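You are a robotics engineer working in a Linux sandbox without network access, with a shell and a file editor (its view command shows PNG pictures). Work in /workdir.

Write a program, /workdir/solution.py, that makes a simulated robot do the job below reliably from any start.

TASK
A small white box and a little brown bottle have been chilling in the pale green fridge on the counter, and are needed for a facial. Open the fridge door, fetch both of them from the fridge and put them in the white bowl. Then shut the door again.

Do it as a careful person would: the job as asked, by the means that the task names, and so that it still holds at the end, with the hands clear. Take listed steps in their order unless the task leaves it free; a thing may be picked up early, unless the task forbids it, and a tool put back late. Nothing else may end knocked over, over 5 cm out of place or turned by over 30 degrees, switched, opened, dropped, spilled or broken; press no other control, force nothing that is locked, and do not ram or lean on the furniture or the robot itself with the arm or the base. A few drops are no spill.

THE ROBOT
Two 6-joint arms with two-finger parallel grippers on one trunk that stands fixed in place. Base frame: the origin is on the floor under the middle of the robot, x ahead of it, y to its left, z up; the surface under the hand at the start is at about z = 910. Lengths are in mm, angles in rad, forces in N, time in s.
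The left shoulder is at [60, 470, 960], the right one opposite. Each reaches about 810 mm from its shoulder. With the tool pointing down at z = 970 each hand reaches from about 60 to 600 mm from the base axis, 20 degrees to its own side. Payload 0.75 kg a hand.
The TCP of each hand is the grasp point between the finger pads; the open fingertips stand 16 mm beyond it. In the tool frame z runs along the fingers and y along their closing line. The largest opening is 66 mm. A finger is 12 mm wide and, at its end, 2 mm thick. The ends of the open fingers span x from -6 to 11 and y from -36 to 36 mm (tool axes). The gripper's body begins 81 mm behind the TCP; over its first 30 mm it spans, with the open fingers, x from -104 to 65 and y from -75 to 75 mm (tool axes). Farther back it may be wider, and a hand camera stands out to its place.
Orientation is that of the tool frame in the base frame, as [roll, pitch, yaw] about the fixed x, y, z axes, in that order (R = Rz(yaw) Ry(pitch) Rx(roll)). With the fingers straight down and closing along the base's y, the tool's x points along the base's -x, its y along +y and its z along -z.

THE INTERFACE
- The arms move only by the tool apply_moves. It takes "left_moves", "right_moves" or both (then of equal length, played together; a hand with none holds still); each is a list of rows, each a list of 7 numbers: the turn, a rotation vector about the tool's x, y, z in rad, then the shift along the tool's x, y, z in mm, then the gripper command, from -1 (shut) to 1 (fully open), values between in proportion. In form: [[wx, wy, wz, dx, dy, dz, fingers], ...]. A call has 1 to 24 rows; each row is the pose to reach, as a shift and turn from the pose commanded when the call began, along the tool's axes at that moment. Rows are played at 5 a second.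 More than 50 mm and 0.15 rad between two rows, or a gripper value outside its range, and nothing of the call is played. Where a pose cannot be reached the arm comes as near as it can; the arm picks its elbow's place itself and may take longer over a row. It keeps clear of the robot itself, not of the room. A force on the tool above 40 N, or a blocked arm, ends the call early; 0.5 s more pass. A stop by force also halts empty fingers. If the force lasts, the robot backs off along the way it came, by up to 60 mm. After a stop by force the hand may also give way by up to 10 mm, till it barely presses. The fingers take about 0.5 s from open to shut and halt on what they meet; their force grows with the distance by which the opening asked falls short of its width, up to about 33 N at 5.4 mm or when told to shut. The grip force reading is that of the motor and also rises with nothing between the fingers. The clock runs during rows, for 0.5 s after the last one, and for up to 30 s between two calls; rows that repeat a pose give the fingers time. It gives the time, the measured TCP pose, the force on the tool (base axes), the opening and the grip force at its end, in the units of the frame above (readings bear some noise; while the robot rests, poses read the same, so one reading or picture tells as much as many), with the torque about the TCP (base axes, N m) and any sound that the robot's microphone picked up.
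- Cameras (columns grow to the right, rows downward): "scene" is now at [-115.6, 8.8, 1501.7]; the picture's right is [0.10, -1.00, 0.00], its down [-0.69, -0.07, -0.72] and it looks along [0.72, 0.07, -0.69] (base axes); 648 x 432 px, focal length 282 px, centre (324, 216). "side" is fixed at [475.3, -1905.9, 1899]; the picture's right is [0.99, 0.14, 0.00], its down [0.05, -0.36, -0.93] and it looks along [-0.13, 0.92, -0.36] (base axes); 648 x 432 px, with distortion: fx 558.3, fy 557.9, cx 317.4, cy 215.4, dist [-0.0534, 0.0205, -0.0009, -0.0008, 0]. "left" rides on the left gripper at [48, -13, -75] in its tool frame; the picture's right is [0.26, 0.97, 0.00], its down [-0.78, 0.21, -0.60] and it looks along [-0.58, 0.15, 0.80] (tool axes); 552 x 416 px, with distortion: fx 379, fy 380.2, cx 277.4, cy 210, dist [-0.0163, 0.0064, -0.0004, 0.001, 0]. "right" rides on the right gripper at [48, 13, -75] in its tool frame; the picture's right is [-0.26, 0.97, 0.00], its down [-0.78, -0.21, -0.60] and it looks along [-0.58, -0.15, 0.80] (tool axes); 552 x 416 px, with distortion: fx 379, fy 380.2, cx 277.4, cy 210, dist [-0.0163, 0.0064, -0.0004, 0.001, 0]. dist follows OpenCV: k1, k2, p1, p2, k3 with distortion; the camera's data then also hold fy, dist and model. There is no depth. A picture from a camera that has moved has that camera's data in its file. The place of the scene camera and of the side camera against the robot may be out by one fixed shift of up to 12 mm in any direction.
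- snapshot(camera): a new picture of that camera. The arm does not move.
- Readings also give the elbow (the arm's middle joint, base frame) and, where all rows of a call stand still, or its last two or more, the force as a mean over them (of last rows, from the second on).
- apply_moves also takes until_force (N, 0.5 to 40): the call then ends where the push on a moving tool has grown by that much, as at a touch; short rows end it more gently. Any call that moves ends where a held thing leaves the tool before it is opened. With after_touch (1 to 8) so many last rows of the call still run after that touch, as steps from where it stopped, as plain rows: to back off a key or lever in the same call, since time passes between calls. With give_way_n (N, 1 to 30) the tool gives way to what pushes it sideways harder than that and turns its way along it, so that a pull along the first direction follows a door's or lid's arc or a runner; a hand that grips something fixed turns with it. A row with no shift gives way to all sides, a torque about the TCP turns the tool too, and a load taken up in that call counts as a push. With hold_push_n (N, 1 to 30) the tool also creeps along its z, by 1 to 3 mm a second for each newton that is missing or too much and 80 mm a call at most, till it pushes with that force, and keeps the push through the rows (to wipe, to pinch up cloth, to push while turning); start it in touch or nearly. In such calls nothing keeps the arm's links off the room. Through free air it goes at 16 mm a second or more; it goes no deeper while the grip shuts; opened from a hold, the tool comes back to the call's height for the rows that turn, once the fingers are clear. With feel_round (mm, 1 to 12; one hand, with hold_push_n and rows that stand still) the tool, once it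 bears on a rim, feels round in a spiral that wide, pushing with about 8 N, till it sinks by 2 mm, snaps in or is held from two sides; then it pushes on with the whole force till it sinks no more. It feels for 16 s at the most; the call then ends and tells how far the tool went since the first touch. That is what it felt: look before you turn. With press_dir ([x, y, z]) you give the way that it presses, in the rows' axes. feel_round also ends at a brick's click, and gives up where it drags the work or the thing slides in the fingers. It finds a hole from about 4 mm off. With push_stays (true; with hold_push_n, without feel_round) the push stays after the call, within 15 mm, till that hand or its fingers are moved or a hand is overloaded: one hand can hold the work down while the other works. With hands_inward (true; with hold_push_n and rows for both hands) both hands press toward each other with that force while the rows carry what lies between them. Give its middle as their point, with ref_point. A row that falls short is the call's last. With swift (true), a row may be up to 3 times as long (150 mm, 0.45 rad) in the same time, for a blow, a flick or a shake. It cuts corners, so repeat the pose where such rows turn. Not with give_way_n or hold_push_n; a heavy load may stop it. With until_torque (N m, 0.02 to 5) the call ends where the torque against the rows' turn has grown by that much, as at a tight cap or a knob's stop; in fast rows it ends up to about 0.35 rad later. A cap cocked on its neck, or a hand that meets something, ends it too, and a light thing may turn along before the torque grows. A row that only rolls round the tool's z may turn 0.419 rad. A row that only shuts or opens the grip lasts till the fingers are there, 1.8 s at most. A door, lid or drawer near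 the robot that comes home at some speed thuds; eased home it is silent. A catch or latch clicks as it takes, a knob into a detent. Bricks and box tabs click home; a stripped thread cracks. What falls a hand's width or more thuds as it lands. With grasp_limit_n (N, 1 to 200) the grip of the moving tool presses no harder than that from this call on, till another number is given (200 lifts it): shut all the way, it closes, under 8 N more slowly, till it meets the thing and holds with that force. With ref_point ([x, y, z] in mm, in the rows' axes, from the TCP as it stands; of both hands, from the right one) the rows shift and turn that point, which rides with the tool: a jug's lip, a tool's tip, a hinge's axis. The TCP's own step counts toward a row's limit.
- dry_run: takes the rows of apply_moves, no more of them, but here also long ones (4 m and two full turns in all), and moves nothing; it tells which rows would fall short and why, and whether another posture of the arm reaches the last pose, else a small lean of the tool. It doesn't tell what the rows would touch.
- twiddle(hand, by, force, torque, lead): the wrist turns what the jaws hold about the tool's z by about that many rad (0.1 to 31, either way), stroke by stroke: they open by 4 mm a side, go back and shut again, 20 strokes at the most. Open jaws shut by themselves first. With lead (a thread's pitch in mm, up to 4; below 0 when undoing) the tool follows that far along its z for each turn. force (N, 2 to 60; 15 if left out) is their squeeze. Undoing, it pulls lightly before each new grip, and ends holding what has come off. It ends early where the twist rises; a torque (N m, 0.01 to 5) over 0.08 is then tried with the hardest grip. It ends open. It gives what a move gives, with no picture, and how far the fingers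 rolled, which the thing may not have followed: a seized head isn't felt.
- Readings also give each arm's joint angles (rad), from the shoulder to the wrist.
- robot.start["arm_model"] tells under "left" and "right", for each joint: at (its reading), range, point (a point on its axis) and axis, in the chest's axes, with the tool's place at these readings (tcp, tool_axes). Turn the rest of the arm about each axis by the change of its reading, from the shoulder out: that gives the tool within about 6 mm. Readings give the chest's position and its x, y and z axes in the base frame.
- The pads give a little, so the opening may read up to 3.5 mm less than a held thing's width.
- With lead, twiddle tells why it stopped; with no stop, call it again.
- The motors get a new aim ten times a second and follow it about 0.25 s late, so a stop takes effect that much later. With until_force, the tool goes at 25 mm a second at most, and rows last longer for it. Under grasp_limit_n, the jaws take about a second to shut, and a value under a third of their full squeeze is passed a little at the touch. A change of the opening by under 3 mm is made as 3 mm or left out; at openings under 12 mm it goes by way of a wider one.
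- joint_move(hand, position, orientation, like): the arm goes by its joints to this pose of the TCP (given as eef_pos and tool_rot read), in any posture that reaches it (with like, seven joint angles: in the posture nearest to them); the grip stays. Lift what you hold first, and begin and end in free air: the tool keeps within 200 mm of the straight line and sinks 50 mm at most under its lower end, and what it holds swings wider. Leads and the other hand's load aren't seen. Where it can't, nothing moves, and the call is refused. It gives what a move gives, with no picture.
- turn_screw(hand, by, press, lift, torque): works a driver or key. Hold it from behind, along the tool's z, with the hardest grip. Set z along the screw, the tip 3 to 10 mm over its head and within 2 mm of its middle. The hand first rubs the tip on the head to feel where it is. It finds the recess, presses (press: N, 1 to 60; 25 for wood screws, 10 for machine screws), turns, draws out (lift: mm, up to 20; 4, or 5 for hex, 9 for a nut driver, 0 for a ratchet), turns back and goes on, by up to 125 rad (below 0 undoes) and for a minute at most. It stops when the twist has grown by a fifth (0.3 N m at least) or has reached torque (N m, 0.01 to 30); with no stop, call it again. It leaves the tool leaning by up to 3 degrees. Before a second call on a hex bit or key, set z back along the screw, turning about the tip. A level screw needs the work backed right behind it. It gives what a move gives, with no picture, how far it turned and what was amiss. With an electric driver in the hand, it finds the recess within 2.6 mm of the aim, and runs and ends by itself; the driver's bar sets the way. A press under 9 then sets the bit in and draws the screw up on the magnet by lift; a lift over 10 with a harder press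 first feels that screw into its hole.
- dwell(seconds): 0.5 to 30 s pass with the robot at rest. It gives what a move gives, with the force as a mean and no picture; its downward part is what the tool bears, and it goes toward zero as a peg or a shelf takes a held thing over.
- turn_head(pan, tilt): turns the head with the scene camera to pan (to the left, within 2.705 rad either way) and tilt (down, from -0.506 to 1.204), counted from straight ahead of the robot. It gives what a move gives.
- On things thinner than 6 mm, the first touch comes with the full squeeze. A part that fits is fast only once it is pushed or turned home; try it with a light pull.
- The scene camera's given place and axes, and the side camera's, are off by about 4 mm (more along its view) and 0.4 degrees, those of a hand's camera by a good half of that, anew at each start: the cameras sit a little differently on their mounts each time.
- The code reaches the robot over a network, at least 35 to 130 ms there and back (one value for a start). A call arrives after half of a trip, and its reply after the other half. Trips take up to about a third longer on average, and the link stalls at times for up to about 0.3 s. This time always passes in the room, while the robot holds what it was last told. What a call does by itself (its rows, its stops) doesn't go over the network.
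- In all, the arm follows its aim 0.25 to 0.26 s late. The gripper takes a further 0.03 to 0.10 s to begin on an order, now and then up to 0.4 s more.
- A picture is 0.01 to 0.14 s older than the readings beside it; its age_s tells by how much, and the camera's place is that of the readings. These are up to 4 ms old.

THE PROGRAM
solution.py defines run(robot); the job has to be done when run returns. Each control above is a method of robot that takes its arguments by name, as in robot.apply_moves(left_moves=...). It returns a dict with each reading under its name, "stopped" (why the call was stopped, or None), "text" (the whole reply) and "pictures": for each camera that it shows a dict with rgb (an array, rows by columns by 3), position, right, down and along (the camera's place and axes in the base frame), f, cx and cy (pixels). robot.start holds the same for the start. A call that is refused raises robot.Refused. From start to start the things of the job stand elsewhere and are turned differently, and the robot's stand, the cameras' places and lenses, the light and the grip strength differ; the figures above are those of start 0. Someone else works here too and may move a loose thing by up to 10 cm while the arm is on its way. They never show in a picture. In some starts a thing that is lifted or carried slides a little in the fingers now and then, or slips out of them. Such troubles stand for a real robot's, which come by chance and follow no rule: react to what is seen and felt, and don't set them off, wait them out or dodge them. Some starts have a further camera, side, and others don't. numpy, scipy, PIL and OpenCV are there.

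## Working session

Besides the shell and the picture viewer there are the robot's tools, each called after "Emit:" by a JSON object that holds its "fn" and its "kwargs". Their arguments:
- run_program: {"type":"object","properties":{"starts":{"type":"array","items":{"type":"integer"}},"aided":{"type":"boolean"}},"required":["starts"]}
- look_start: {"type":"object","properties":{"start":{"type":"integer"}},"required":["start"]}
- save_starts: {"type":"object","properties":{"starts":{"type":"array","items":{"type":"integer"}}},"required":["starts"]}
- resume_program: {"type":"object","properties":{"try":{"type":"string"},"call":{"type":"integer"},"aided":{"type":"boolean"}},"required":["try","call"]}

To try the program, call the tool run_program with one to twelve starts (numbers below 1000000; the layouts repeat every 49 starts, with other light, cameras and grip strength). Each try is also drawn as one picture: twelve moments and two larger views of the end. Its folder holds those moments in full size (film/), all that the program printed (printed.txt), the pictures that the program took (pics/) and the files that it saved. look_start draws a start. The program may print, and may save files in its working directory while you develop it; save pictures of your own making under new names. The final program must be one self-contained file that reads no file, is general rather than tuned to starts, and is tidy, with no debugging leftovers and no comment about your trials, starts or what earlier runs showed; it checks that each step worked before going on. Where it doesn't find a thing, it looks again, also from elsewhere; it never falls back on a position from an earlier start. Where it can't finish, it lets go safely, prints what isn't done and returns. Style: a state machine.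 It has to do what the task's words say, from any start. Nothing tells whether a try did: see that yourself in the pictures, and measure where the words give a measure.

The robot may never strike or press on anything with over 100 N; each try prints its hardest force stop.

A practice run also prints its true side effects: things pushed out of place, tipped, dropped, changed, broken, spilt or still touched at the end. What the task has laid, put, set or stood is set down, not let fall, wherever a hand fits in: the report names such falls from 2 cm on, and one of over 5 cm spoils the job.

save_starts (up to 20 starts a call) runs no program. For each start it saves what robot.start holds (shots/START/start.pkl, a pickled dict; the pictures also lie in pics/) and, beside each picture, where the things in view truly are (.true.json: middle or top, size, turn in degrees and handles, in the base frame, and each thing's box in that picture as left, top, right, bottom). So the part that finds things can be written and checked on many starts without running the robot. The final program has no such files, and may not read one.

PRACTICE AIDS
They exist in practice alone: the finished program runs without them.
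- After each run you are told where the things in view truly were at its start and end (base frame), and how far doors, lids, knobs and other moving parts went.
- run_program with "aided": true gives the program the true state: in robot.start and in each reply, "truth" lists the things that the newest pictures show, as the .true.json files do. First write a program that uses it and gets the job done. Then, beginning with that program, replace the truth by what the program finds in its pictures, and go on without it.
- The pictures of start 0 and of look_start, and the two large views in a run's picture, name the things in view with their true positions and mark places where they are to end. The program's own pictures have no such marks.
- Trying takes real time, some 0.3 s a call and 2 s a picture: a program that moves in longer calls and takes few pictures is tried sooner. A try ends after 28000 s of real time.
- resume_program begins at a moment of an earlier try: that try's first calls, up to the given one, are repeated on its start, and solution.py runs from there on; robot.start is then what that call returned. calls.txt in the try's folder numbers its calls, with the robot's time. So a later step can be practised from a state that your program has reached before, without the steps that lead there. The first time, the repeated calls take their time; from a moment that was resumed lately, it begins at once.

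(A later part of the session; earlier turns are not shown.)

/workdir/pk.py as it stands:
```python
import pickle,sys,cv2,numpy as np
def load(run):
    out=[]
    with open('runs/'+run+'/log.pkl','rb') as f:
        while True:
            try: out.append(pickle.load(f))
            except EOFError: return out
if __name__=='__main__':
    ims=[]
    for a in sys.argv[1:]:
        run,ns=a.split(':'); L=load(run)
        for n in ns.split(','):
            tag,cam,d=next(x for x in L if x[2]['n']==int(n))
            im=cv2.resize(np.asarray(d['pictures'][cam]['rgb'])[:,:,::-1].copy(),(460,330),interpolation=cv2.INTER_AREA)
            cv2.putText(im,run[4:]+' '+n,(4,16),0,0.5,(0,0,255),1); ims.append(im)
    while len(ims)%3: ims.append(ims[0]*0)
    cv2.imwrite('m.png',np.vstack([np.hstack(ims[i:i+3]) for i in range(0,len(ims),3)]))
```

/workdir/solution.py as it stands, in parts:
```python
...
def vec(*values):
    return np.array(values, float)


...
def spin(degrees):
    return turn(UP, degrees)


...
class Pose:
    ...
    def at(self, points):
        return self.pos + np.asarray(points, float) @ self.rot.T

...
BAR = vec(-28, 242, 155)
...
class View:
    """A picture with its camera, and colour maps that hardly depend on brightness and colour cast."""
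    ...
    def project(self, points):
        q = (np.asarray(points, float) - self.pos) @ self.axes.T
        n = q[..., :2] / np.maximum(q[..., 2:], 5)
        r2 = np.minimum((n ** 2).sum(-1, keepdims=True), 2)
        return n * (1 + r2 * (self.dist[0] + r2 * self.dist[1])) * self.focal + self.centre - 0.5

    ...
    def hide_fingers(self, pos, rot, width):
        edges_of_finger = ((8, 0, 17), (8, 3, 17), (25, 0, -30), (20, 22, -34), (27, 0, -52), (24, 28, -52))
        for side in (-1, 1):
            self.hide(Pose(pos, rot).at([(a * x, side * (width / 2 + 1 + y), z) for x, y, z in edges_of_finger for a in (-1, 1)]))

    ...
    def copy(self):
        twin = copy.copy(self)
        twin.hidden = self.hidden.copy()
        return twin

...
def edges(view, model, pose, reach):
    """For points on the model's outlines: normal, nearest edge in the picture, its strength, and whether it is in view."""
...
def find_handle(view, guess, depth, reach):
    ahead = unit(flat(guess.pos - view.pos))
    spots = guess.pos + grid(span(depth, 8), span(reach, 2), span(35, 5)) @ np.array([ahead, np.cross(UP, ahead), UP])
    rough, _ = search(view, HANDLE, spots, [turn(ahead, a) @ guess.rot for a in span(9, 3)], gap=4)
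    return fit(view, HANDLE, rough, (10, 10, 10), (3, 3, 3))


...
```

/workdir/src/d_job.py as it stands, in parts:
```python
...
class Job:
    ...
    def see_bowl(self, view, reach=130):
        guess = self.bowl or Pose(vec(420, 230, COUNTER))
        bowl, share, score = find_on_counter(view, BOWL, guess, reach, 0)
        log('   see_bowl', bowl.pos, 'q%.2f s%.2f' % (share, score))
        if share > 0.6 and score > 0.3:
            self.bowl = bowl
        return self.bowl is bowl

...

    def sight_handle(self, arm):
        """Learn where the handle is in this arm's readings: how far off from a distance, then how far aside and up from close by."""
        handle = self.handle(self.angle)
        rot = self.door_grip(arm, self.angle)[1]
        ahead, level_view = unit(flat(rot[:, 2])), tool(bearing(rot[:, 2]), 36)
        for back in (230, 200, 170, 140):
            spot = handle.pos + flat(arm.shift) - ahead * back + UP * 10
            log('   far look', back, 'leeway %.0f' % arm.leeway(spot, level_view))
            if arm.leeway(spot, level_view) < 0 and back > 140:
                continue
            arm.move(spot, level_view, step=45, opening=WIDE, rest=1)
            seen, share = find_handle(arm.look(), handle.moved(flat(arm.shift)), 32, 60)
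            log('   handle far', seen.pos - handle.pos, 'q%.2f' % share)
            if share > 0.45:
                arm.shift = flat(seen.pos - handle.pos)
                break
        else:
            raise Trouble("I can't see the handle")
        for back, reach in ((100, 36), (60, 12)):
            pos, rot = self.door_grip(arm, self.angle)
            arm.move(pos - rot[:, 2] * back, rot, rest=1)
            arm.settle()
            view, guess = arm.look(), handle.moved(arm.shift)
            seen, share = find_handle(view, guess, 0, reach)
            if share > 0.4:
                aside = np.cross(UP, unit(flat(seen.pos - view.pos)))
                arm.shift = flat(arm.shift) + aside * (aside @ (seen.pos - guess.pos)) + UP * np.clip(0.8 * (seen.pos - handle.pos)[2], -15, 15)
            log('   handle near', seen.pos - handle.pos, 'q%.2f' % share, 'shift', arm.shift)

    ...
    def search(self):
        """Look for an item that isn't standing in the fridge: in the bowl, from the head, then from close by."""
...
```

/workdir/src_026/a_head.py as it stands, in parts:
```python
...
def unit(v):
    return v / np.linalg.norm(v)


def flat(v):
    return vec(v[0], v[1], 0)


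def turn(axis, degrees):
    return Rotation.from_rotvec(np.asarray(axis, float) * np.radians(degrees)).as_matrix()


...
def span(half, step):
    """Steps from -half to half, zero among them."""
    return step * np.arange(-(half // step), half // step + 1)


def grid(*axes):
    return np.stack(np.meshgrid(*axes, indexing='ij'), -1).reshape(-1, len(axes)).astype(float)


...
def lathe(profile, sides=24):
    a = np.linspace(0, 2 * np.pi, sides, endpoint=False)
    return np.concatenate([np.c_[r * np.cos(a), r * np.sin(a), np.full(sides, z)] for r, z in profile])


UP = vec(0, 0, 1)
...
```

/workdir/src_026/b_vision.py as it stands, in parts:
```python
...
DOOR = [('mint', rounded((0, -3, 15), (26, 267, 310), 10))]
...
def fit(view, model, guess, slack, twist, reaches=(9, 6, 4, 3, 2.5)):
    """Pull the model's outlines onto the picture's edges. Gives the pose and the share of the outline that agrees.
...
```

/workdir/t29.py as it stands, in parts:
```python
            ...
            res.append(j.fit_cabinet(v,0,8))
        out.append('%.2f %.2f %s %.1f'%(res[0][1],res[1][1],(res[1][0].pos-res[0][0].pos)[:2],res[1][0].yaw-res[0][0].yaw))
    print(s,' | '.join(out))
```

```bash
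cd /workdir && cat x6.py; grep -h "handle far\|handle near\|anchor" runs/029_start{115,138,146,127,142}/log.txt | head -70; python3 pk.py 029_start124:37,40,42 029_start106:13,16,18
```

```text
class Job(Job):
    hd = -8
    def door_grip(self, arm, angle):
        pos = self.handle(angle).at(GRIP_ON_BAR) + arm.shift
        rot = tool(self.fridge.yaw + self.hd + 0.7 * angle, 15)
        return pos - rot[:, 2], rot
    def open_door(self):
        arm = self.left
        for self.hd, modes in ((-8, (('tug', 24), ('tug', 34))), (-65, (('steady', 0), ('tug', 24), ('tug', 40)))):
          for mode, amount in modes:
            if arm.width < 5 and self.on_handle: self.leave_handle()
            self.take_handle(arm)
            self.overview(); f0 = np.array(TR['door']['centre']); start = arm.pos.copy()
            pos, rot = self.door_grip(arm, 0)
            way = unit(flat(self.handle(0).pos - self.fridge.pos))
            if mode == 'steady': self.draw_steadily(arm)
            else: arm.try_follow([(pos + (way if self.hd > -20 else spin(15) @ way) * amount, rot)], step=48)
            st = arm.stopped; w = arm.width
            self.overview(); a1 = TR['door'].get('now')
            if arm.width > 5:
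                arm.try_follow([self.door_grip(arm, 8)], step=8); self.angle = 8.0
            self.overview(); a2 = TR['door'].get('now'); f1 = np.array(TR['door']['centre'])
            arm.heard_click = False
            if a2 > 1 and arm.width > 5:
                self.swing(arm, 6); self.press_home(arm); arm.relax()
            else:
                arm.try_follow([self.door_grip(arm, 0)], step=8) if arm.width > 5 else None
            self.angle = 0.0
            self.overview()
            log('RESULT', self.hd, mode, amount, a1, a2, 'stop' if st else '', 'w', w, arm.width, 'click', arm.heard_click, 'door moved', f1 - f0, np.array(TR['door']['centre']) - f0, TR['door'].get('now'))
            if self.hd == -8: self.leave_handle()
          self.leave_handle()
        return None
   handle far [16.3  0.1 -4.9] q0.65
   handle near [ 9.9  6.5 -7.7] q0.72 shift [14.4 -1.  -6.1]
   handle near [16.6 -2.5 -1.4] q0.67 shift [15.3 -0.4 -1.1]
   anchor [3.2 0.7 0. ] shift [18.5  0.3 -1.1] angle 0.0
   handle far [18.4  2.8 -6.3] q0.74
   handle near [16.  -0.3 -2.1] q0.76 shift [15.4  0.5 -1.7]
   handle near [17.  -0.4 -2.5] q0.81 shift [15.9  0.9 -2. ]
   anchor [2.3 2.4 0. ] shift [17.9  3.6 -2. ] angle 8.0
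   handle far [19.5  1.7 -6.3] q0.74
   handle near [16.6 -0.4 -2.4] q0.75 shift [16.7 -0.6 -1.9]
   handle near [17.3 -0.6 -2.1] q0.82 shift [17.1 -0.2 -1.7]
   anchor [ 0.8 -1.1  0. ] shift [18.  -1.2 -1.7] angle 8.2
   handle far [19.1  2.6 -6.9] q0.75
   handle near [16.  -0.4 -2.6] q0.75 shift [15.8 -0.1 -2.1]
   handle near [17.7 -1.2 -1.9] q0.79 shift [16.3  0.4 -1.5]
   anchor [1.8 2.5 0. ] shift [17.8  3.1 -1.5] angle 8.2
   handle far [25.2  9.9  2.8] q0.97
   handle near [25.8  3.8  4.2] q0.68 shift [25.2  3.8  3.3]
   handle near [30.1  3.9  4.6] q0.63 shift [25.2  3.7  3.7]
   anchor [ 0.8 -0.3  0. ] shift [26.   3.5  3.7] angle 8.5
   handle far [ 2.9 13.8  1.6] q0.60
   handle near [-3.9 24.  -5. ] q0.60 shift [ 2.1 13.4 -4. ]
   handle near [-2.3 14.6 -8.6] q0.72 shift [-0.7 11.8 -6.9]
   anchor [-1.7 -0.5  0. ] shift [-2.4 11.2 -6.9] angle 0.0
   handle far [1.3 1.1 5.3] q0.56
   handle near [ 1.6  5.9 -3.4] q0.77 shift [ 3.9  3.7 -2.7]
   handle near [ 1.2  5.  -6.5] q0.64 shift [ 3.2  3.  -5.2]
   anchor [ 1.  -0.4  0. ] shift [ 4.3  2.8 -5.2] angle 14.7
   handle far [0.8 2.7 3.2] q0.75
   handle near [ 1.7  6.7 -3.1] q0.76 shift [ 3.3  5.  -2.5]
   handle near [ 2.8  4.3 -6. ] q0.69 shift [ 2.7  4.4 -4.8]
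   anchor [ 0.8 -0.1  0. ] shift [ 3.5  4.4 -4.8] angle 11.4
   handle far [2.6 0.9 4.5] q0.67
   handle near [ 2.1  6.5 -3. ] q0.73 shift [ 5.2  3.1 -2.4]
   handle near [ 2.   4.8 -1.9] q0.73 shift [ 4.2  2.3 -1.5]
   anchor [1.5 1.4 0. ] shift [ 5.4  4.  -1.5] angle 10.8
   handle far [ -7.8 -11.9  -5.5] q0.96
   handle near [ 2.3 -3.3 -2.3] q0.72 shift [-8.5 -4.2 -1.8]
   handle near [-4.3 -2.5 -3.4] q0.74 shift [-8.6 -2.8 -2.7]
   anchor [-1.  -0.3  0. ] shift [-9.5 -3.2 -2.7] angle 10.7
   handle far [29.7  4.3 18.4] q0.61
   handle near [23.8  9.8  8.5] q0.57 shift [27.7  3.1  6.8]
   handle near [25.6  5.   7.6] q0.71 shift [27.   2.7  6. ]
   anchor [-0.5 -2.4  0. ] shift [26.5  0.3  6. ] angle 0.0
   handle far [25.8  4.4 10.9] q0.69
   handle near [25.6  7.9  2.1] q0.77 shift [27.4  6.   1.7]
   handle near [26.8  6.2  0.8] q0.58 shift [27.2  5.8  0.7]
   anchor [2.4 1.1 0. ] shift [29.3  7.4  0.7] angle 12.3
   handle far [25.5  4.4 10.7] q0.74
   handle near [25.5  7.6  1.5] q0.78 shift [27.1  6.   1.2]
   handle near [22.3 11.  -1.5] q0.55 shift [27.2  6.1 -1.2]
   anchor [ 0.1 -0.6  0. ] shift [27.5  5.6 -1.2] angle 13.4
   handle far [26.2  4.2 12. ] q0.71
   handle near [25.6  7.6  2.2] q0.78 shift [27.6  5.6  1.8]
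   handle near [26.3  7.3  1.9] q0.80 shift [27.8  5.8  1.5]
   anchor [1.1 0.8 0. ] shift [28.7  6.8  1.5] angle 12.3
   handle far [ 15.   16.3 -22.6] q0.86
   handle near [ 16.2  11.7 -21.9] q0.51 shift [ 15.4  11.7 -15. ]
   handle near [ 11.5  11.5 -17.9] q0.64 shift [ 15.3  11.9 -14.3]
   anchor [-1.4 -1.9  0. ] shift [ 14.4   9.7 -14.3] angle 13.5
   handle far [  6.7  -0.6 -12.3] q0.49
   handle near [-7.7  2.4 -4.4] q0.62 shift [-3.4 -5.9 -3.6]
   handle near [-3.9 -5.2 -1.5] q0.59 shift [-3.5 -5.9 -1.2]
   anchor [-0.2 -1.1  0. ] shift [-3.7 -7.  -1.2] angle 0.0
   handle far [ 18.7 -22.6 -20. ] q0.46
   handle near [  9.2 -31.9   4.4] q0.46 shift [  7.5 -28.5   3.5]
   handle near [  2.  -14.8  -0.3] q0.56 shift [ 10.  -26.8  -0.2]
   handle far [ 26.1 -29.  -23.4] q0.46
   handle near [ 13.7 -31.2   4.7] q0.50 shift [ 15.4 -34.5   3.7]
   handle near [ 17.3 -27.5  30.9] q0.36 shift [ 15.4 -34.5   3.7]
```

View /workdir/m.png

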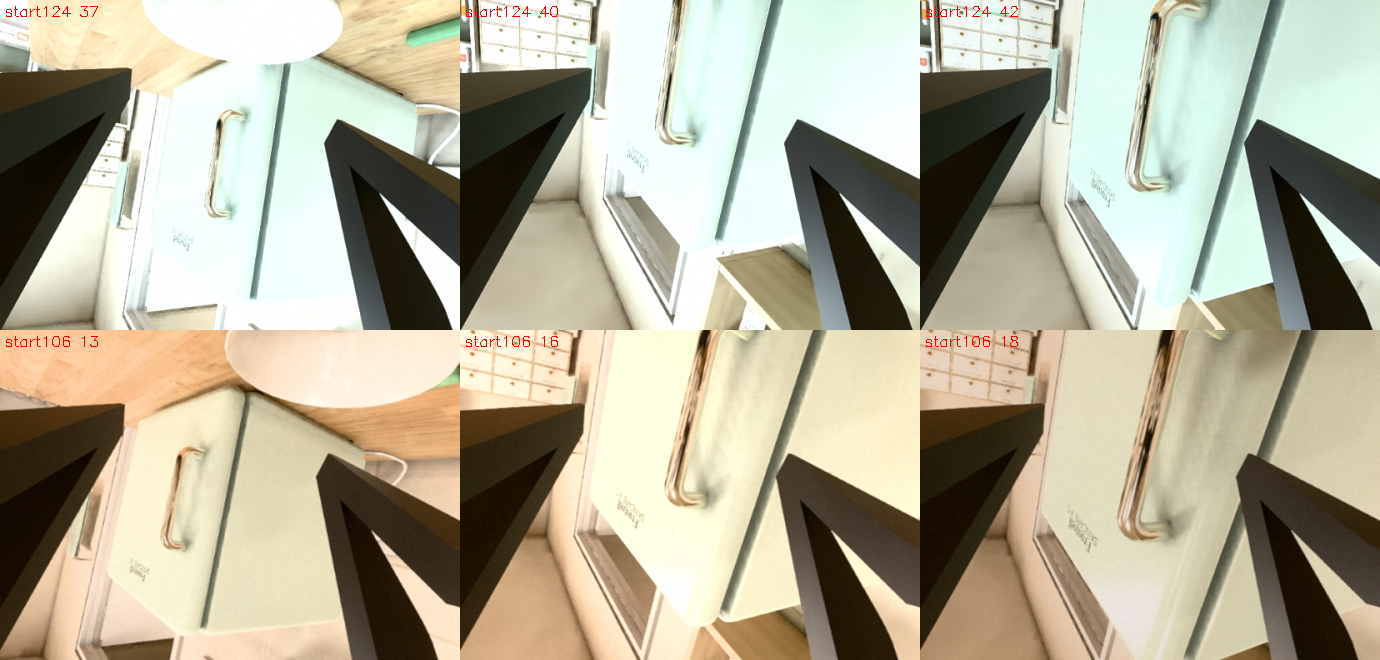

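```bash
cd /workdir && cat > t32.py <<'EOF'
import sys, glob, re, pickle, numpy as np, cv2
import solution as S
from solution import *
from pk import load
def true_handle(d):
    t = d['TR']['door']; a = t.get('now') or 0
    rot = spin(a); c = np.array(t['centre'], float)
    hinge = c - rot @ vec(13, 133, 160)
    return Pose(hinge + rot @ BAR, rot)
def mkview(cam, d):
    v = View(d['pictures'][cam]); p, r, w, q = d['arms'][cam]; v.hide_fingers(p, r, w); return v
def draw(d, cam, v, model, pose, txt, crop=None):
    im = np.asarray(d['pictures'][cam]['rgb'])[:, :, ::-1].copy()
    s = 2; im = cv2.resize(im, None, fx=s, fy=s, interpolation=cv2.INTER_CUBIC)
    pts, nrm, tg, st, seen = edges(v, model, pose, 2.5)
    uv = v.project(pose.at(pts)); ok = (st > 0.4) & (abs(((uv - tg) * nrm).sum(1)) < 1.5)
    for p, o in zip(uv, ok): cv2.circle(im, tuple(int(x) for x in (p + .5) * s), 1, (0, 160, 0) if o else (0, 0, 255), -1)
    if crop:
        c = ((v.project(pose.pos) + .5) * s).astype(int); x0 = int(np.clip(c[0] - crop[0] // 2, 0, im.shape[1] - crop[0])); y0 = int(np.clip(c[1] - crop[1] // 2, 0, im.shape[0] - crop[1]))
        im = im[y0:y0 + crop[1], x0:x0 + crop[0]].copy()
    cv2.putText(im, txt, (4, 16), 0, 0.5, (255, 0, 0), 1); return im
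if __name__ == '__main__':
    ims = []
    for a in sys.argv[1:]:
        run, ns = a.split(':'); L = load(run)
        for n in ns.split(','):
            tag, cam, d = next(x for x in L if x[2]['n'] == int(n))
            v = mkview(cam, d); h = true_handle(d)
            seen, q = find_handle(v, h, 32, 60)
            print(run, n, seen.pos - h.pos, round(q, 2))
            ims.append(draw(d, cam, v, S.HANDLE, seen, run[4:] + ' ' + n, (460, 700)))
    cv2.imwrite('m.png', np.hstack(ims))
EOF
python3 t32.py 029_start124:37 029_start106:13 029_start118:52
```

```text
029_start124 37 [ 5.6 39.7 22.3] 0.44
029_start106 13 [-0.9 -8.2 22.6] 0.63
029_start118 52 [15.7 -8.3 -8. ] 0.52
```

View /workdir/m.png

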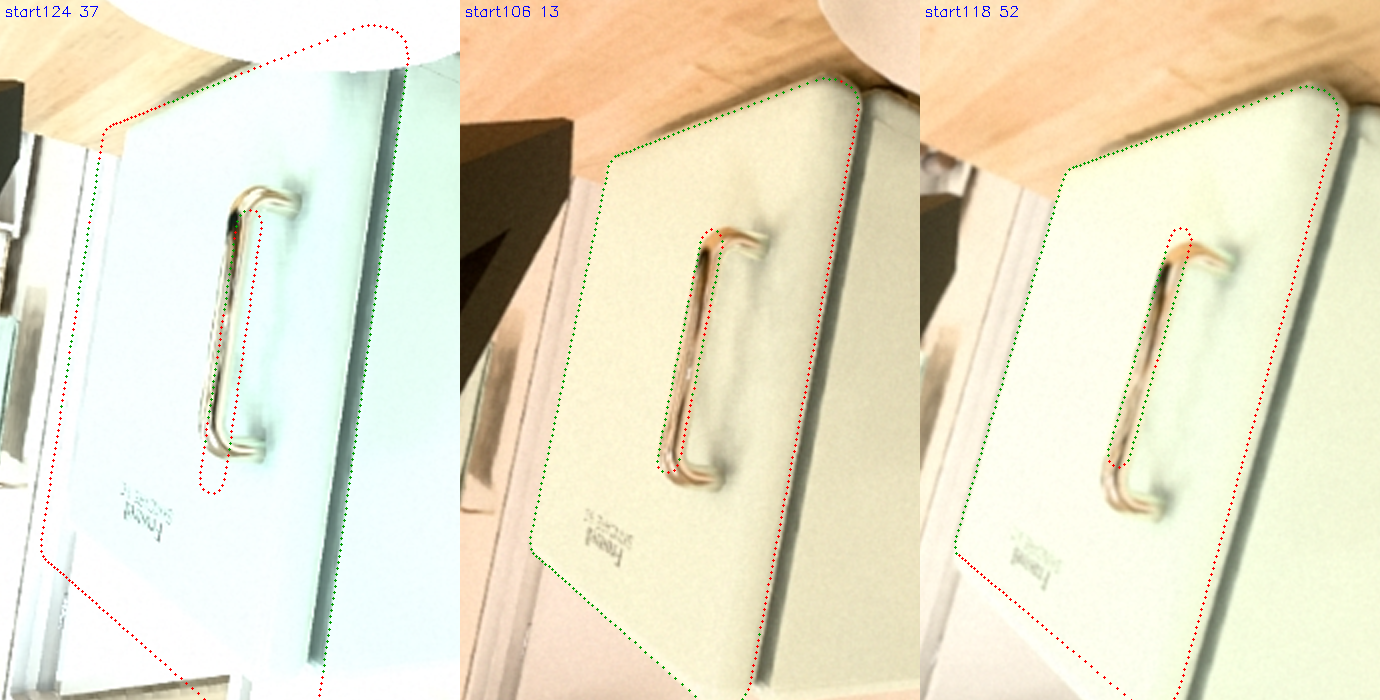

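```bash
cd /workdir && cat > t33.py <<'EOF'
from t32 import *
def tube(centres, radius):
    ball = lathe([(radius * np.cos(a), radius * np.sin(a)) for a in np.radians([-90, -60, -30, 0, 30, 60, 90])], 12)
    return (np.array(centres, float)[:, None] + ball).reshape(-1, 3)
GRIP = [('steel', tube([(0, 0, -42), (0, 0, 42)], 4.9))] + [('steel', tube([(3, 0, 47 * s), (10, 0, 50 * s), (23, 0, 50 * s)], 4.9)) for s in (-1, 1)]
DOORP = [('mint', DOOR[0][1] - BAR)]
def odd(v):
    small = cv2.resize(v.colour, None, fx=0.25, fy=0.25, interpolation=cv2.INTER_AREA)
    u8 = np.clip((small - 2.5) * 80, 0, 255).astype(np.uint8)
    bg = cv2.resize(cv2.medianBlur(u8, 21).astype(np.float32) / 80 + 2.5, v.colour.shape[1::-1], interpolation=cv2.INTER_LINEAR)
    d = v.colour - bg; l = d.mean(2); c = np.linalg.norm(d - l[..., None], axis=2)
    return np.clip(np.abs(l) * 2 + c * 10, 0, 1)
if __name__ == '__main__':
    ims = []
    for a in sys.argv[1:]:
        run, ns = a.split(':'); L = load(run)
        for n in ns.split(','):
            tag, cam, d = next(x for x in L if x[2]['n'] == int(n))
            v = mkview(cam, d)
            ims.append(np.vstack([np.clip((v.maps['steel'] + .8) * 128, 0, 255), odd(v) * 255, np.clip((v.maps['mint'] + .8) * 128, 0, 255)])[:, 100:450].astype(np.uint8))
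    cv2.imwrite('m.png', np.hstack(ims))
EOF
python3 t33.py 029_start124:37,42 029_start106:13 029_start118:52
```

```text
(no output)
```

View /workdir/m.png

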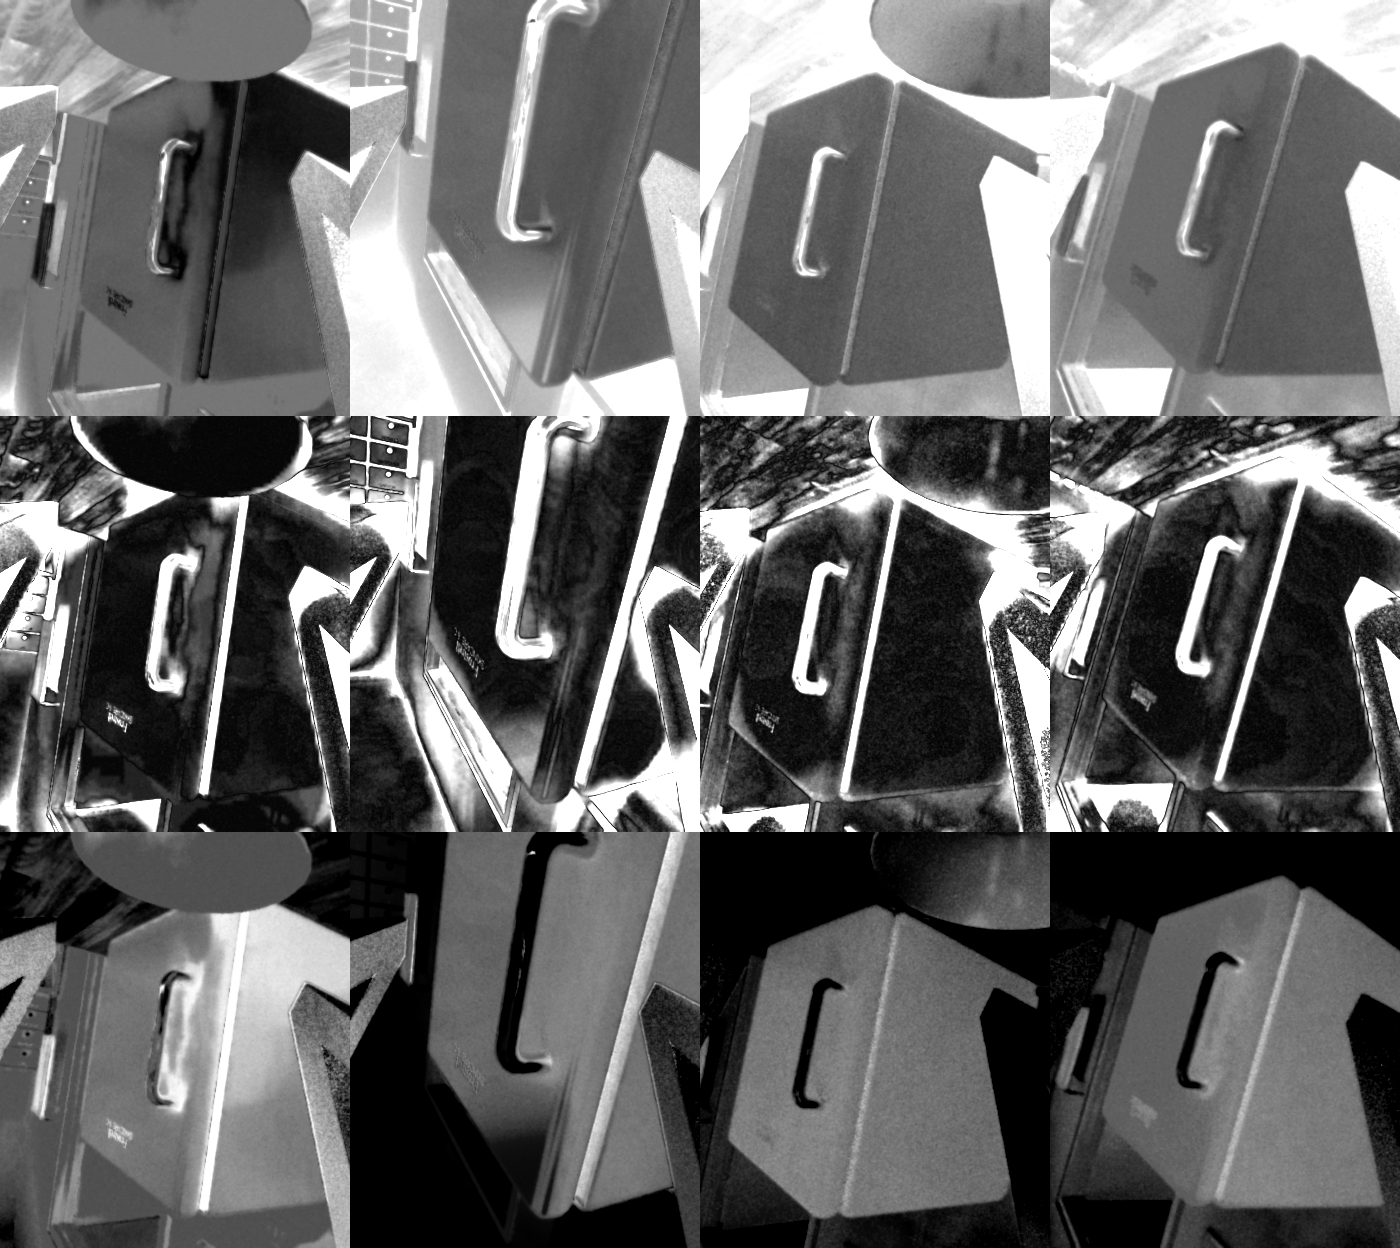

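```bash
cd /workdir && cat > t34.py <<'EOF'
from t33 import *
G2 = [('odd', p) for _, p in GRIP]
def fh(view, guess, depth, reach, model, rough_model):
    ahead = unit(flat(guess.pos - view.pos))
    spots = guess.pos + grid(span(depth, 8), span(reach, 2), span(40, 3)) @ np.array([ahead, np.cross(UP, ahead), UP])
    rough, sc = search(view, rough_model, spots, [turn(ahead, a) @ guess.rot for a in span(9, 3)], gap=4)
    return (*fit(view, model, rough, (10, 10, 10), (3, 3, 3)), sc)
if __name__ == '__main__':
    ims = []
    for d0 in sorted(glob.glob('runs/' + sys.argv[1])):
        run = d0[5:]; L = [x for x in load(run) if 'sight_handle' in x[0]][:int(sys.argv[2])]
        for k, (tag, cam, d) in enumerate(L):
            v = mkview(cam, d); h = true_handle(d); v.maps['odd'] = odd(v).astype(np.float32)
            old, q0 = find_handle(v, h, 40, 60)
            a, qa, sa = fh(v, h, 40, 60, G2, G2)
            b, qb, sb = fh(v, h, 40, 60, G2 + DOORP, G2 + DOORP)
            ah = unit(flat(h.pos - v.pos)); ax = np.array([ah, np.cross(UP, ah), UP])
            print(run[4:], d['n'], cam[0], 'd%.0f' % np.linalg.norm(h.pos - v.pos), 'ang', d['TR']['door'].get('now'), 'old', ax @ (old.pos - h.pos), '%.2f' % q0, 'bar', ax @ (a.pos - h.pos), '%.2f %.2f' % (qa, sa), 'all', ax @ (b.pos - h.pos), '%.2f %.2f' % (qb, sb))
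            if k % 3 == 0: ims.append(draw(d, cam, v, G2 + DOORP, b, run[4:] + ' %d' % d['n'], (340, 480)))
    while len(ims) % 4: ims.append(ims[0] * 0)
    cv2.imwrite('m.png', np.vstack([np.hstack(ims[i:i + 4]) for i in range(0, min(len(ims), 12), 4)]))
EOF
time python3 t34.py '029_*' 3
```

```text
start106 13 l d340 ang 0.0 old [ 7.  -4.5 22.6] 0.63 bar [-31.5  -3.4  22.9] 0.81 0.58 all [-31.8  -3.4  22.4] 0.61 0.49
start106 16 l d181 ang 0.0 old [-14.1   4.6   1.5] 0.73 bar [-14.2   5.   14.7] 0.83 0.36 all [-13.7   4.9  14.8] 0.63 0.31
start106 18 l d143 ang 0.0 old [-11.4   5.8   2.8] 0.75 bar [24.2  6.6 30. ] 0.48 0.30 all [-8.4  6.  13. ] 0.64 0.27
start115 13 l d329 ang 0.0 old [-0.5 -4.6 -4.9] 0.65 bar [-38.   -3.5  -1.8] 0.84 0.58 all [-38.6  -3.3  -1.8] 0.67 0.48
start115 16 l d180 ang 0.0 old [-21.8  -5.9 -11.6] 0.81 bar [-22.6  -5.6  -2. ] 0.85 0.33 all [-23.2  -5.6  -2.1] 0.77 0.31
start115 20 l d142 ang 0.0 old [-15.1  -5.  -12. ] 0.80 bar [-1.9 -5.6  4.3] 0.65 0.30 all [-18.   -4.6  -4.1] 0.76 0.26
start118 13 l d314 ang 0.0 old [4.4 8.5 1.6] 0.57 bar [-39.1   7.3   8.8] 0.80 0.57 all [-38.2   7.3   8.8] 0.61 0.45
start118 16 l d183 ang 0.0 old [-9.4  7.4  1.4] 0.57 bar [-28.7   7.3  -4.6] 0.82 0.33 all [-31.    7.2  -5.3] 0.65 0.27
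start118 18 l d145 ang 0.0 old [18.9  5.   6.1] 0.46 bar [19.8  5.3 16.4] 0.43 0.30 all [18.1  4.4 15.9] 0.38 0.25
start124 37 l d327 ang 0.0 old [-41.6  19.2 -16.2] 0.44 bar [-36.5  19.6  10.7] 0.81 0.53 all [-50.7  18.6   8.6] 0.58 0.43
start124 40 l d223 ang 0.0 old [-41.2   7.8  -8.7] 0.61 bar [-33.9  10.9   4.8] 0.83 0.36 all [-37.2  10.6   3.6] 0.73 0.31
start124 42 l d186 ang 0.0 old [30.6 14.6 24.3] 0.53 bar [-28.8  10.6  -0.8] 0.76 0.39 all [-32.1  10.4  -1.8] 0.62 0.32
start127 13 l d320 ang 0.0 old [ 10.4   5.6 -12.5] 0.49 bar [-38.5   5.   -1.9] 0.76 0.54 all [-36.5   5.   -2.2] 0.66 0.40
start127 16 l d168 ang 0.0 old [ 3.2 -5.3 -1.2] 0.58 bar [-27.2  -3.9  -7. ] 0.81 0.32 all [-23.7  -4.1  -5.9] 0.68 0.27
start127 19 l d131 ang 0.0 old [ 7.5 -6.3 -1.9] 0.61 bar [15.4 -5.8 10.7] 0.46 0.27 all [11.8 -5.7 11. ] 0.38 0.24
start138 26 l d315 ang 0.0 old [-29.    4.    8.5] 0.59 bar [-34.5   2.7   3.5] 0.85 0.58 all [-34.7   2.8   3.3] 0.67 0.50
start138 29 l d188 ang 0.0 old [40.2  7.  17.8] 0.49 bar [-23.9   5.1  -1.9] 0.88 0.34 all [7.2 6.5 8.1] 0.48 0.29
start138 31 l d150 ang 0.0 old [1.3 4.  0.7] 0.54 bar [-11.3   3.8   3.5] 0.74 0.32 all [-14.2   4.   -0.6] 0.69 0.28
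start142 13 l d321 ang 0.0 old [ 3.8 -2.2 -1.4] 0.69 bar [-32.   -1.5   1.3] 0.84 0.60 all [-34.   -1.4   1.4] 0.66 0.48
start142 16 l d174 ang 0.0 old [-16.   -4.5  -8.7] 0.82 bar [-18.6  -4.    1.9] 0.87 0.33 all [-18.   -4.1   1.5] 0.77 0.31
start142 18 l d136 ang 0.0 old [-10.4  -4.   -6.7] 0.75 bar [-12.1  -3.7   2.1] 0.85 0.28 all [-13.5  -3.7   0. ] 0.77 0.28
start146 39 l d330 ang 0.0 old [ 5.4 17.1 14.3] 0.46 bar [-39.3  15.4  18.3] 0.85 0.59 all [-48.5  15.2  18.4] 0.57 0.46
start146 42 l d180 ang 0.0 old [-9.3 14.1 11.2] 0.56 bar [-26.4  12.8   7.6] 0.82 0.34 all [-7.8 14.3 15.6] 0.50 0.29
start146 44 l d142 ang 0.0 old [13.6 15.3 26.6] 0.58 bar [12.5 14.9 20.7] 0.49 0.29 all [ 9.5 14.7 22.3] 0.48 0.25
real	1m56.484s
user	1m50.019s
sys	0m11.809s
```

View /workdir/m.png

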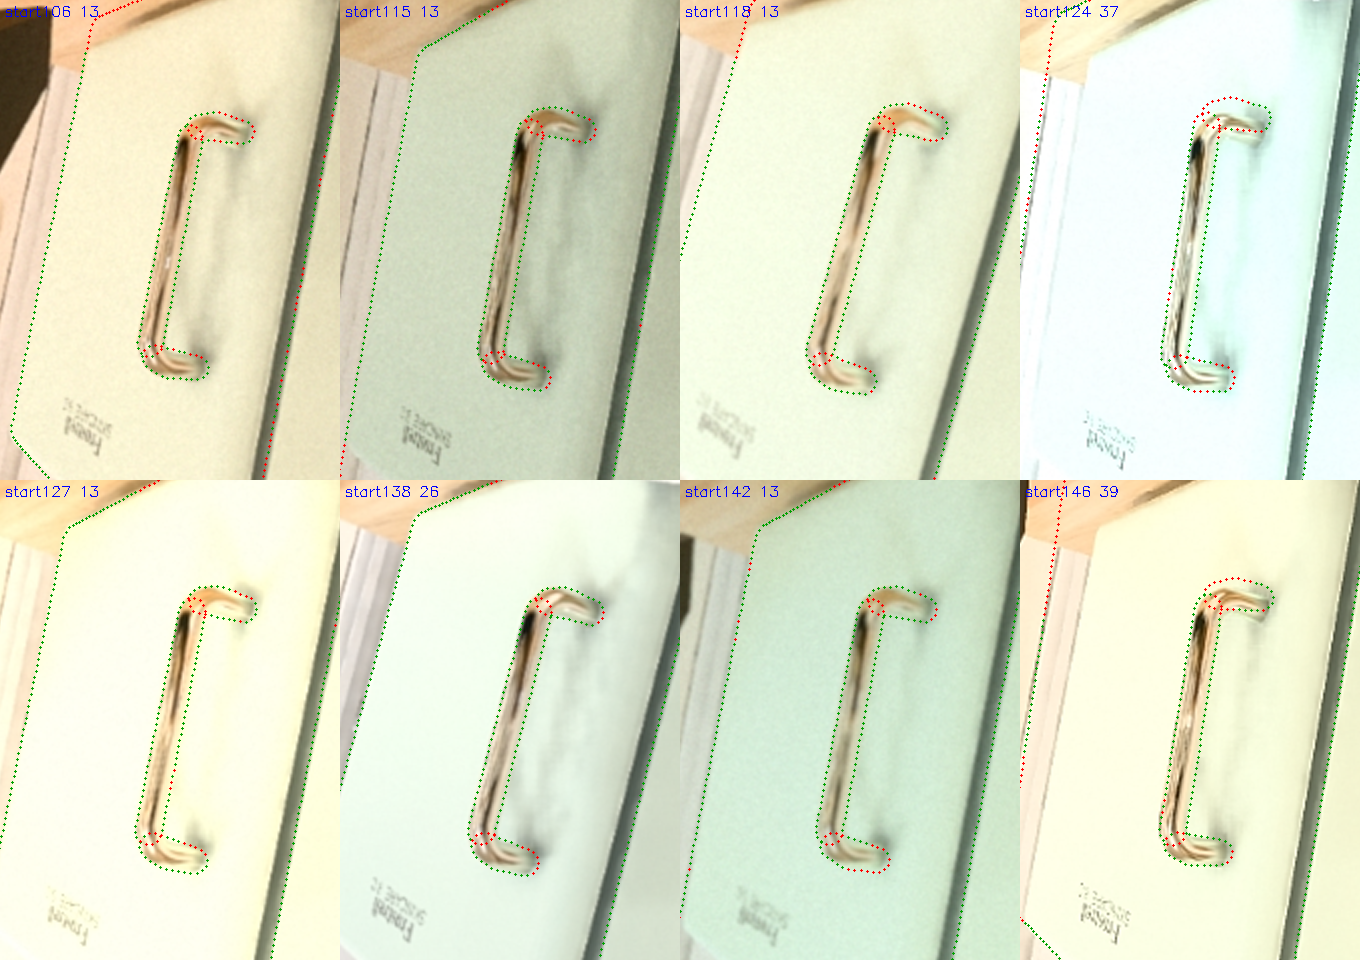

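```bash
cd /workdir && sed -i 's/^GRIP = .*/GRIP = [("steel", tube([(0, 0, -47), (0, 0, 47)], 5.5))] + [("steel", tube([(3.3, 0, 52.6 * s), (11, 0, 56 * s), (25, 0, 56 * s)], 5.5)) for s in (-1, 1)]/' t33.py && cat > t35.py <<'EOF'
from t34 import *
def fh2(view, guess, depth, reach):
    ahead = unit(flat(guess.pos - view.pos))
    spots = guess.pos + grid(span(depth, 8), span(reach, 2.5), span(40, 3)) @ np.array([ahead, np.cross(UP, ahead), UP])
    rough, sc = search(view, G2, spots, [turn(ahead, a) @ guess.rot for a in span(8, 4)], gap=4)
    return fit(view, G2, rough, (10, 10, 10), (3, 3, 3)), fit(view, G2 + DOORP, rough, (10, 10, 10), (3, 3, 3)), sc
ims = []
for d0 in sorted(glob.glob('runs/' + sys.argv[1])):
    run = d0[5:]; L = [x for x in load(run) if 'sight_handle' in x[0]][:int(sys.argv[2])]
    for k, (tag, cam, d) in enumerate(L):
        v = mkview(cam, d); h = true_handle(d); v.maps['odd'] = odd(v).astype(np.float32)
        dist = np.linalg.norm(h.pos - v.pos)
        if dist < 165: continue
        old, q0 = find_handle(v, h, 32, 45)
        (a, qa), (b, qb), sc = fh2(v, h, 24, 45)
        ah = unit(flat(h.pos - v.pos)); ax = np.array([ah, np.cross(UP, ah), UP])
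        print(run[4:], d['n'], cam[0], 'd%.0f' % dist, 'ang', d['TR']['door'].get('now'), 'old', ax @ (old.pos - h.pos), '%.2f' % q0, 'bar', ax @ (a.pos - h.pos), '%.2f' % qa, 'all', ax @ (b.pos - h.pos), '%.2f s%.2f' % (qb, sc), flush=True)
        if dist > 215: ims.append(draw(d, cam, v, G2 + DOORP, b, run[4:] + ' %d' % d['n'], (340, 480)))
while len(ims) % 4: ims.append(ims[0] * 0)
cv2.imwrite(sys.argv[3], np.vstack([np.hstack(ims[i:i + 4]) for i in range(0, min(len(ims), 8), 4)]))
EOF
(python3 t35.py '029_*' 2 m2.png > /tmp/o1 &) ; python3 t35.py '027_start1[0-2]*' 6 m.png > /tmp/o2; cat /tmp/o1 /tmp/o2
```

```text
start106 13 l d340 ang 0.0 old [ 7.  -4.5 22.6] 0.63 bar [ 5.3 -3.8 23.6] 0.81 all [ 6.6 -4.1 23. ] 0.68 s0.57
start106 16 l d181 ang 0.0 old [-15.    4.6   2.2] 0.69 bar [ 5.1  5.5 16. ] 0.83 all [ 5.5  5.5 15.6] 0.67 s0.36
start115 13 l d329 ang 0.0 old [-0.5 -4.6 -4.9] 0.65 bar [-2.9 -3.9 -4.3] 0.84 all [-0.8 -4.1 -4.4] 0.69 s0.58
start115 16 l d180 ang 0.0 old [-21.8  -5.9 -11.6] 0.81 bar [-2.5 -6.3 -1.9] 0.87 all [ 2.8 -6.6 -0.3] 0.67 s0.32
start118 13 l d314 ang 0.0 old [4.4 8.5 1.6] 0.57 bar [-6.4  8.1  7.7] 0.80 all [-4.5  8.1  6.9] 0.68 s0.55
start118 16 l d183 ang 0.0 old [-9.4  7.4  1.4] 0.57 bar [-12.3   8.1  -5.9] 0.83 all [-19.2   8.   -7.3] 0.59 s0.32
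start124 37 l d327 ang 0.0 old [-40.7  19.2  -8.7] 0.46 bar [-2.3 21.9  9.9] 0.81 all [-31.   20.7   7.4] 0.38 s0.51
start124 40 l d223 ang 0.0 old [-41.2   6.9 -18.7] 0.63 bar [-11.   12.2   5.4] 0.83 all [-0.7 13.   8.2] 0.65 s0.36
start127 13 l d320 ang 0.0 old [ 10.4   5.6 -12.5] 0.49 bar [-5.1  5.6 -4.7] 0.77 all [-4.2  5.5 -4.6] 0.55 s0.54
start127 16 l d168 ang 0.0 old [ 3.2 -5.3 -1.2] 0.58 bar [-8.9 -4.4 -7.7] 0.83 all [ 0.8 -4.9 -4.6] 0.59 s0.31
start138 26 l d315 ang 0.0 old [-29.    4.    8.5] 0.59 bar [-0.9  3.1  1.7] 0.85 all [0.1 2.9 1.7] 0.64 s0.57
start138 29 l d188 ang 0.0 old [4.6 5.7 1.6] 0.48 bar [-6.2  5.6 -2.4] 0.88 all [-12.3   5.6  -5.1] 0.62 s0.32
start142 13 l d321 ang 0.0 old [ 3.8 -2.2 -1.4] 0.69 bar [ 2.3 -1.7 -1. ] 0.82 all [ 3.6 -1.9 -1.1] 0.69 s0.59
start142 16 l d174 ang 0.0 old [-16.   -4.5  -8.7] 0.82 bar [ 1.1 -4.6  2. ] 0.87 all [ 7.1 -4.7  3.4] 0.68 s0.33
start146 39 l d330 ang 0.0 old [-2.8 16.8 18.3] 0.60 bar [-4.1 17.4 18.7] 0.83 all [-3.4 17.2 18.1] 0.66 s0.59
start146 42 l d180 ang 0.0 old [-9.3 14.1 11.2] 0.56 bar [-7.6 14.3  8.4] 0.87 all [-10.   14.2   7.9] 0.58 s0.34
start102 13 l d328 ang 0.0 old [-6.  -0.9  1.8] 0.75 bar [ 0.8 -1.4  0.4] 0.80 all [-6.3 -1.2  2.9] 0.70 s0.45
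start102 16 l d189 ang 0.0 old [ 2.  -2.2  2.1] 0.62 bar [ 0.2 -1.9  6.5] 0.85 all [-1.  -1.9  4.8] 0.64 s0.28
start102 48 r d327 ang 28.4 old [ 1.3 -0.4  2.6] 0.94 bar [11.1 -0.1  2.9] 0.83 all [ 1.4 -0.3  2.4] 0.90 s0.41
start102 51 r d180 ang 28.4 old [12.4 -2.5  5.4] 0.88 bar [26.6 -1.1  5.7] 0.44 all [33.1 -2.6  6. ] 0.63 s0.25
start106 13 l d317 ang 0.0 old [  7.4  26.7 -17.1] 0.78 bar [ 12.3  27.  -19.9] 0.83 all [  7.3  26.6 -15.8] 0.73 s0.45
start106 16 l d174 ang 0.0 old [14.5 27.2 -5. ] 0.62 bar [18.9 28.  -0.7] 0.81 all [12.6 27.3 -7.2] 0.62 s0.25
start106 55 l d309 ang 0.0 old [  7.1  25.2 -18.1] 0.73 bar [ 10.4  25.5 -20.9] 0.81 all [  7.2  25.2 -19.6] 0.66 s0.47
start106 58 l d175 ang 0.0 old [ 5.6 25.5 -6.3] 0.60 bar [19.2 27.4 -5. ] 0.85 all [10.2 26.2 -7.5] 0.61 s0.24
start108 14 l d316 ang 0.0 old [  4.2  14.9 -10.9] 0.74 bar [  6.5  14.9 -11.7] 0.78 all [  4.3  14.8 -11.8] 0.68 s0.50
start108 17 l d179 ang 0.0 old [10.8 15.5 -4.1] 0.68 bar [ 7.9 15.3 -5.7] 0.87 all [ 6.7 15.2 -6.3] 0.66 s0.29
start108 50 r d312 ang 19.2 old [-10.   14.3   2.3] 0.94 bar [-2.2 14.9  3.2] 0.84 all [-10.6  14.1   1.5] 0.90 s0.36
start108 53 r d193 ang 19.2 old [-3.1 11.5  5.3] 0.89 bar [-5.9 11.1  8.7] 0.83 all [-0.8 11.3 10.9] 0.77 s0.38
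start110 13 l d334 ang 0.0 old [-13.7 -25.8  21.3] 0.93 bar [ -6.4 -26.7  21.4] 0.84 all [-14.3 -25.7  23.8] 0.86 s0.45
start110 16 l d199 ang 0.0 old [ -1.3 -28.7  34.5] 0.83 bar [-14.9 -27.5  17.3] 0.88 all [-12.9 -27.8  18.2] 0.70 s0.30
start110 48 r d317 ang 29.1 old [4.  5.6 6.1] 0.94 bar [10.3  6.   6.9] 0.66 all [3.6 5.3 6.5] 0.82 s0.33
start110 51 r d178 ang 29.1 old [10.3  1.   2.8] 0.97 bar [22.9  1.   0.7] 0.69 all [21.3  0.9  0.8] 0.67 s0.22
start115 13 l d323 ang 0.0 old [0.1 8.3 5.6] 0.93 bar [6.7 8.1 3.6] 0.79 all [-0.2  8.1  6.7] 0.84 s0.47
start115 16 l d182 ang 0.0 old [2.8 1.8 3.5] 0.69 bar [4.3 2.  3.9] 0.86 all [2.1 1.9 2. ] 0.69 s0.29
start115 58 l d325 ang 0.0 old [2.  7.8 3.5] 0.98 bar [8.8 7.8 3.6] 0.82 all [1.9 7.7 2.5] 0.92 s0.44
start115 61 l d182 ang 0.0 old [11.1  1.4  5.4] 0.70 bar [5.6 1.4 4.3] 0.88 all [5.8 1.4 2.3] 0.69 s0.28
start117 13 l d321 ang 0.0 old [4.  3.7 0.2] 0.75 bar [ 7.7  3.7 -0.4] 0.78 all [4.1 3.7 0.1] 0.71 s0.46
start117 15 l d180 ang 0.0 old [19.3  1.3  4. ] 0.62 bar [10.6 31.1 35.4] 0.25 all [ 9.8 31.2 34.4] 0.20 s0.30
start117 47 r d323 ang 27.6 old [7.7 9.  6.1] 0.82 bar [12.6  9.4  5.3] 0.82 all [7.7 8.8 5.2] 0.79 s0.39
start117 50 r d174 ang 27.6 old [14.8  1.5  1.8] 0.89 bar [24.8 37.9 18.4] 0.21 all [20.3 37.8 18.1] 0.14 s0.19
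start118 13 l d333 ang 0.0 old [-15.8 -29.   -0.1] 0.96 bar [ -8.6 -29.8  -1. ] 0.83 all [-15.7 -29.1  -1.4] 0.90 s0.50
start118 16 l d199 ang 0.0 old [ 10.4 -17.   23.4] 0.72 bar [ -8.8 -15.3   4.1] 0.88 all [ -4.8 -15.5   4.9] 0.69 s0.27
start118 55 l d336 ang 0.0 old [-18.7 -28.9  -0.8] 0.92 bar [-11.  -30.   -1.8] 0.82 all [-18.7 -29.2  -3.3] 0.86 s0.51
start118 58 l d202 ang 0.0 old [  2.7 -16.9  17.2] 0.64 bar [ -9.5 -15.8   4.2] 0.87 all [ -8.2 -15.9   5.1] 0.57 s0.28
start118 60 l d166 ang 0.0 old [ -2.6 -14.5  15.2] 0.74 bar [-15.6 -13.2  -0.5] 0.83 all [-10.7 -13.3  -0.8] 0.65 s0.28
start124 23 l d321 ang 0.0 old [ -5.6  12.8 -11.3] 0.89 bar [  0.9  12.7 -14. ] 0.81 all [ -5.8  12.7 -11.5] 0.81 s0.45
start124 26 l d188 ang 0.0 old [-4.4  4.5 -7.4] 0.62 bar [ 8.  41.6 25.6] 0.40 all [10.3 42.  25.9] 0.30 s0.27
start124 60 r d316 ang 27.4 old [-0.4 18.2 11. ] 0.88 bar [ 1.8 18.6  9.9] 0.79 all [-0.2 18.3 10.7] 0.81 s0.38
start124 63 r d182 ang 27.4 old [ 5.6 10.2 11.3] 0.82 bar [7.3 9.9 9.6] 0.67 all [5.5 9.7 8.2] 0.60 s0.20
start127 13 l d333 ang 0.0 old [-4.9 -1.6 12.6] 0.69 bar [-10.3  -1.8  14.5] 0.68 all [-5.1 -1.7 13.1] 0.62 s0.45
start127 16 l d189 ang 0.0 old [-8.6 -7.4  6.6] 0.75 bar [-4.1 -7.6  8.2] 0.86 all [-4.5 -7.6  8.5] 0.71 s0.30
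start127 53 r d308 ang 29.2 old [-1.6 39.9 27.9] 0.95 bar [ 5.5 41.  30.4] 0.68 all [-2.1 39.5 28. ] 0.82 s0.41
start127 56 r d186 ang 29.2 old [-8.1 32.4 19.1] 0.94 bar [ 6.6 35.  20.3] 0.68 all [ 8.7 35.4 20.6] 0.63 s0.32
```

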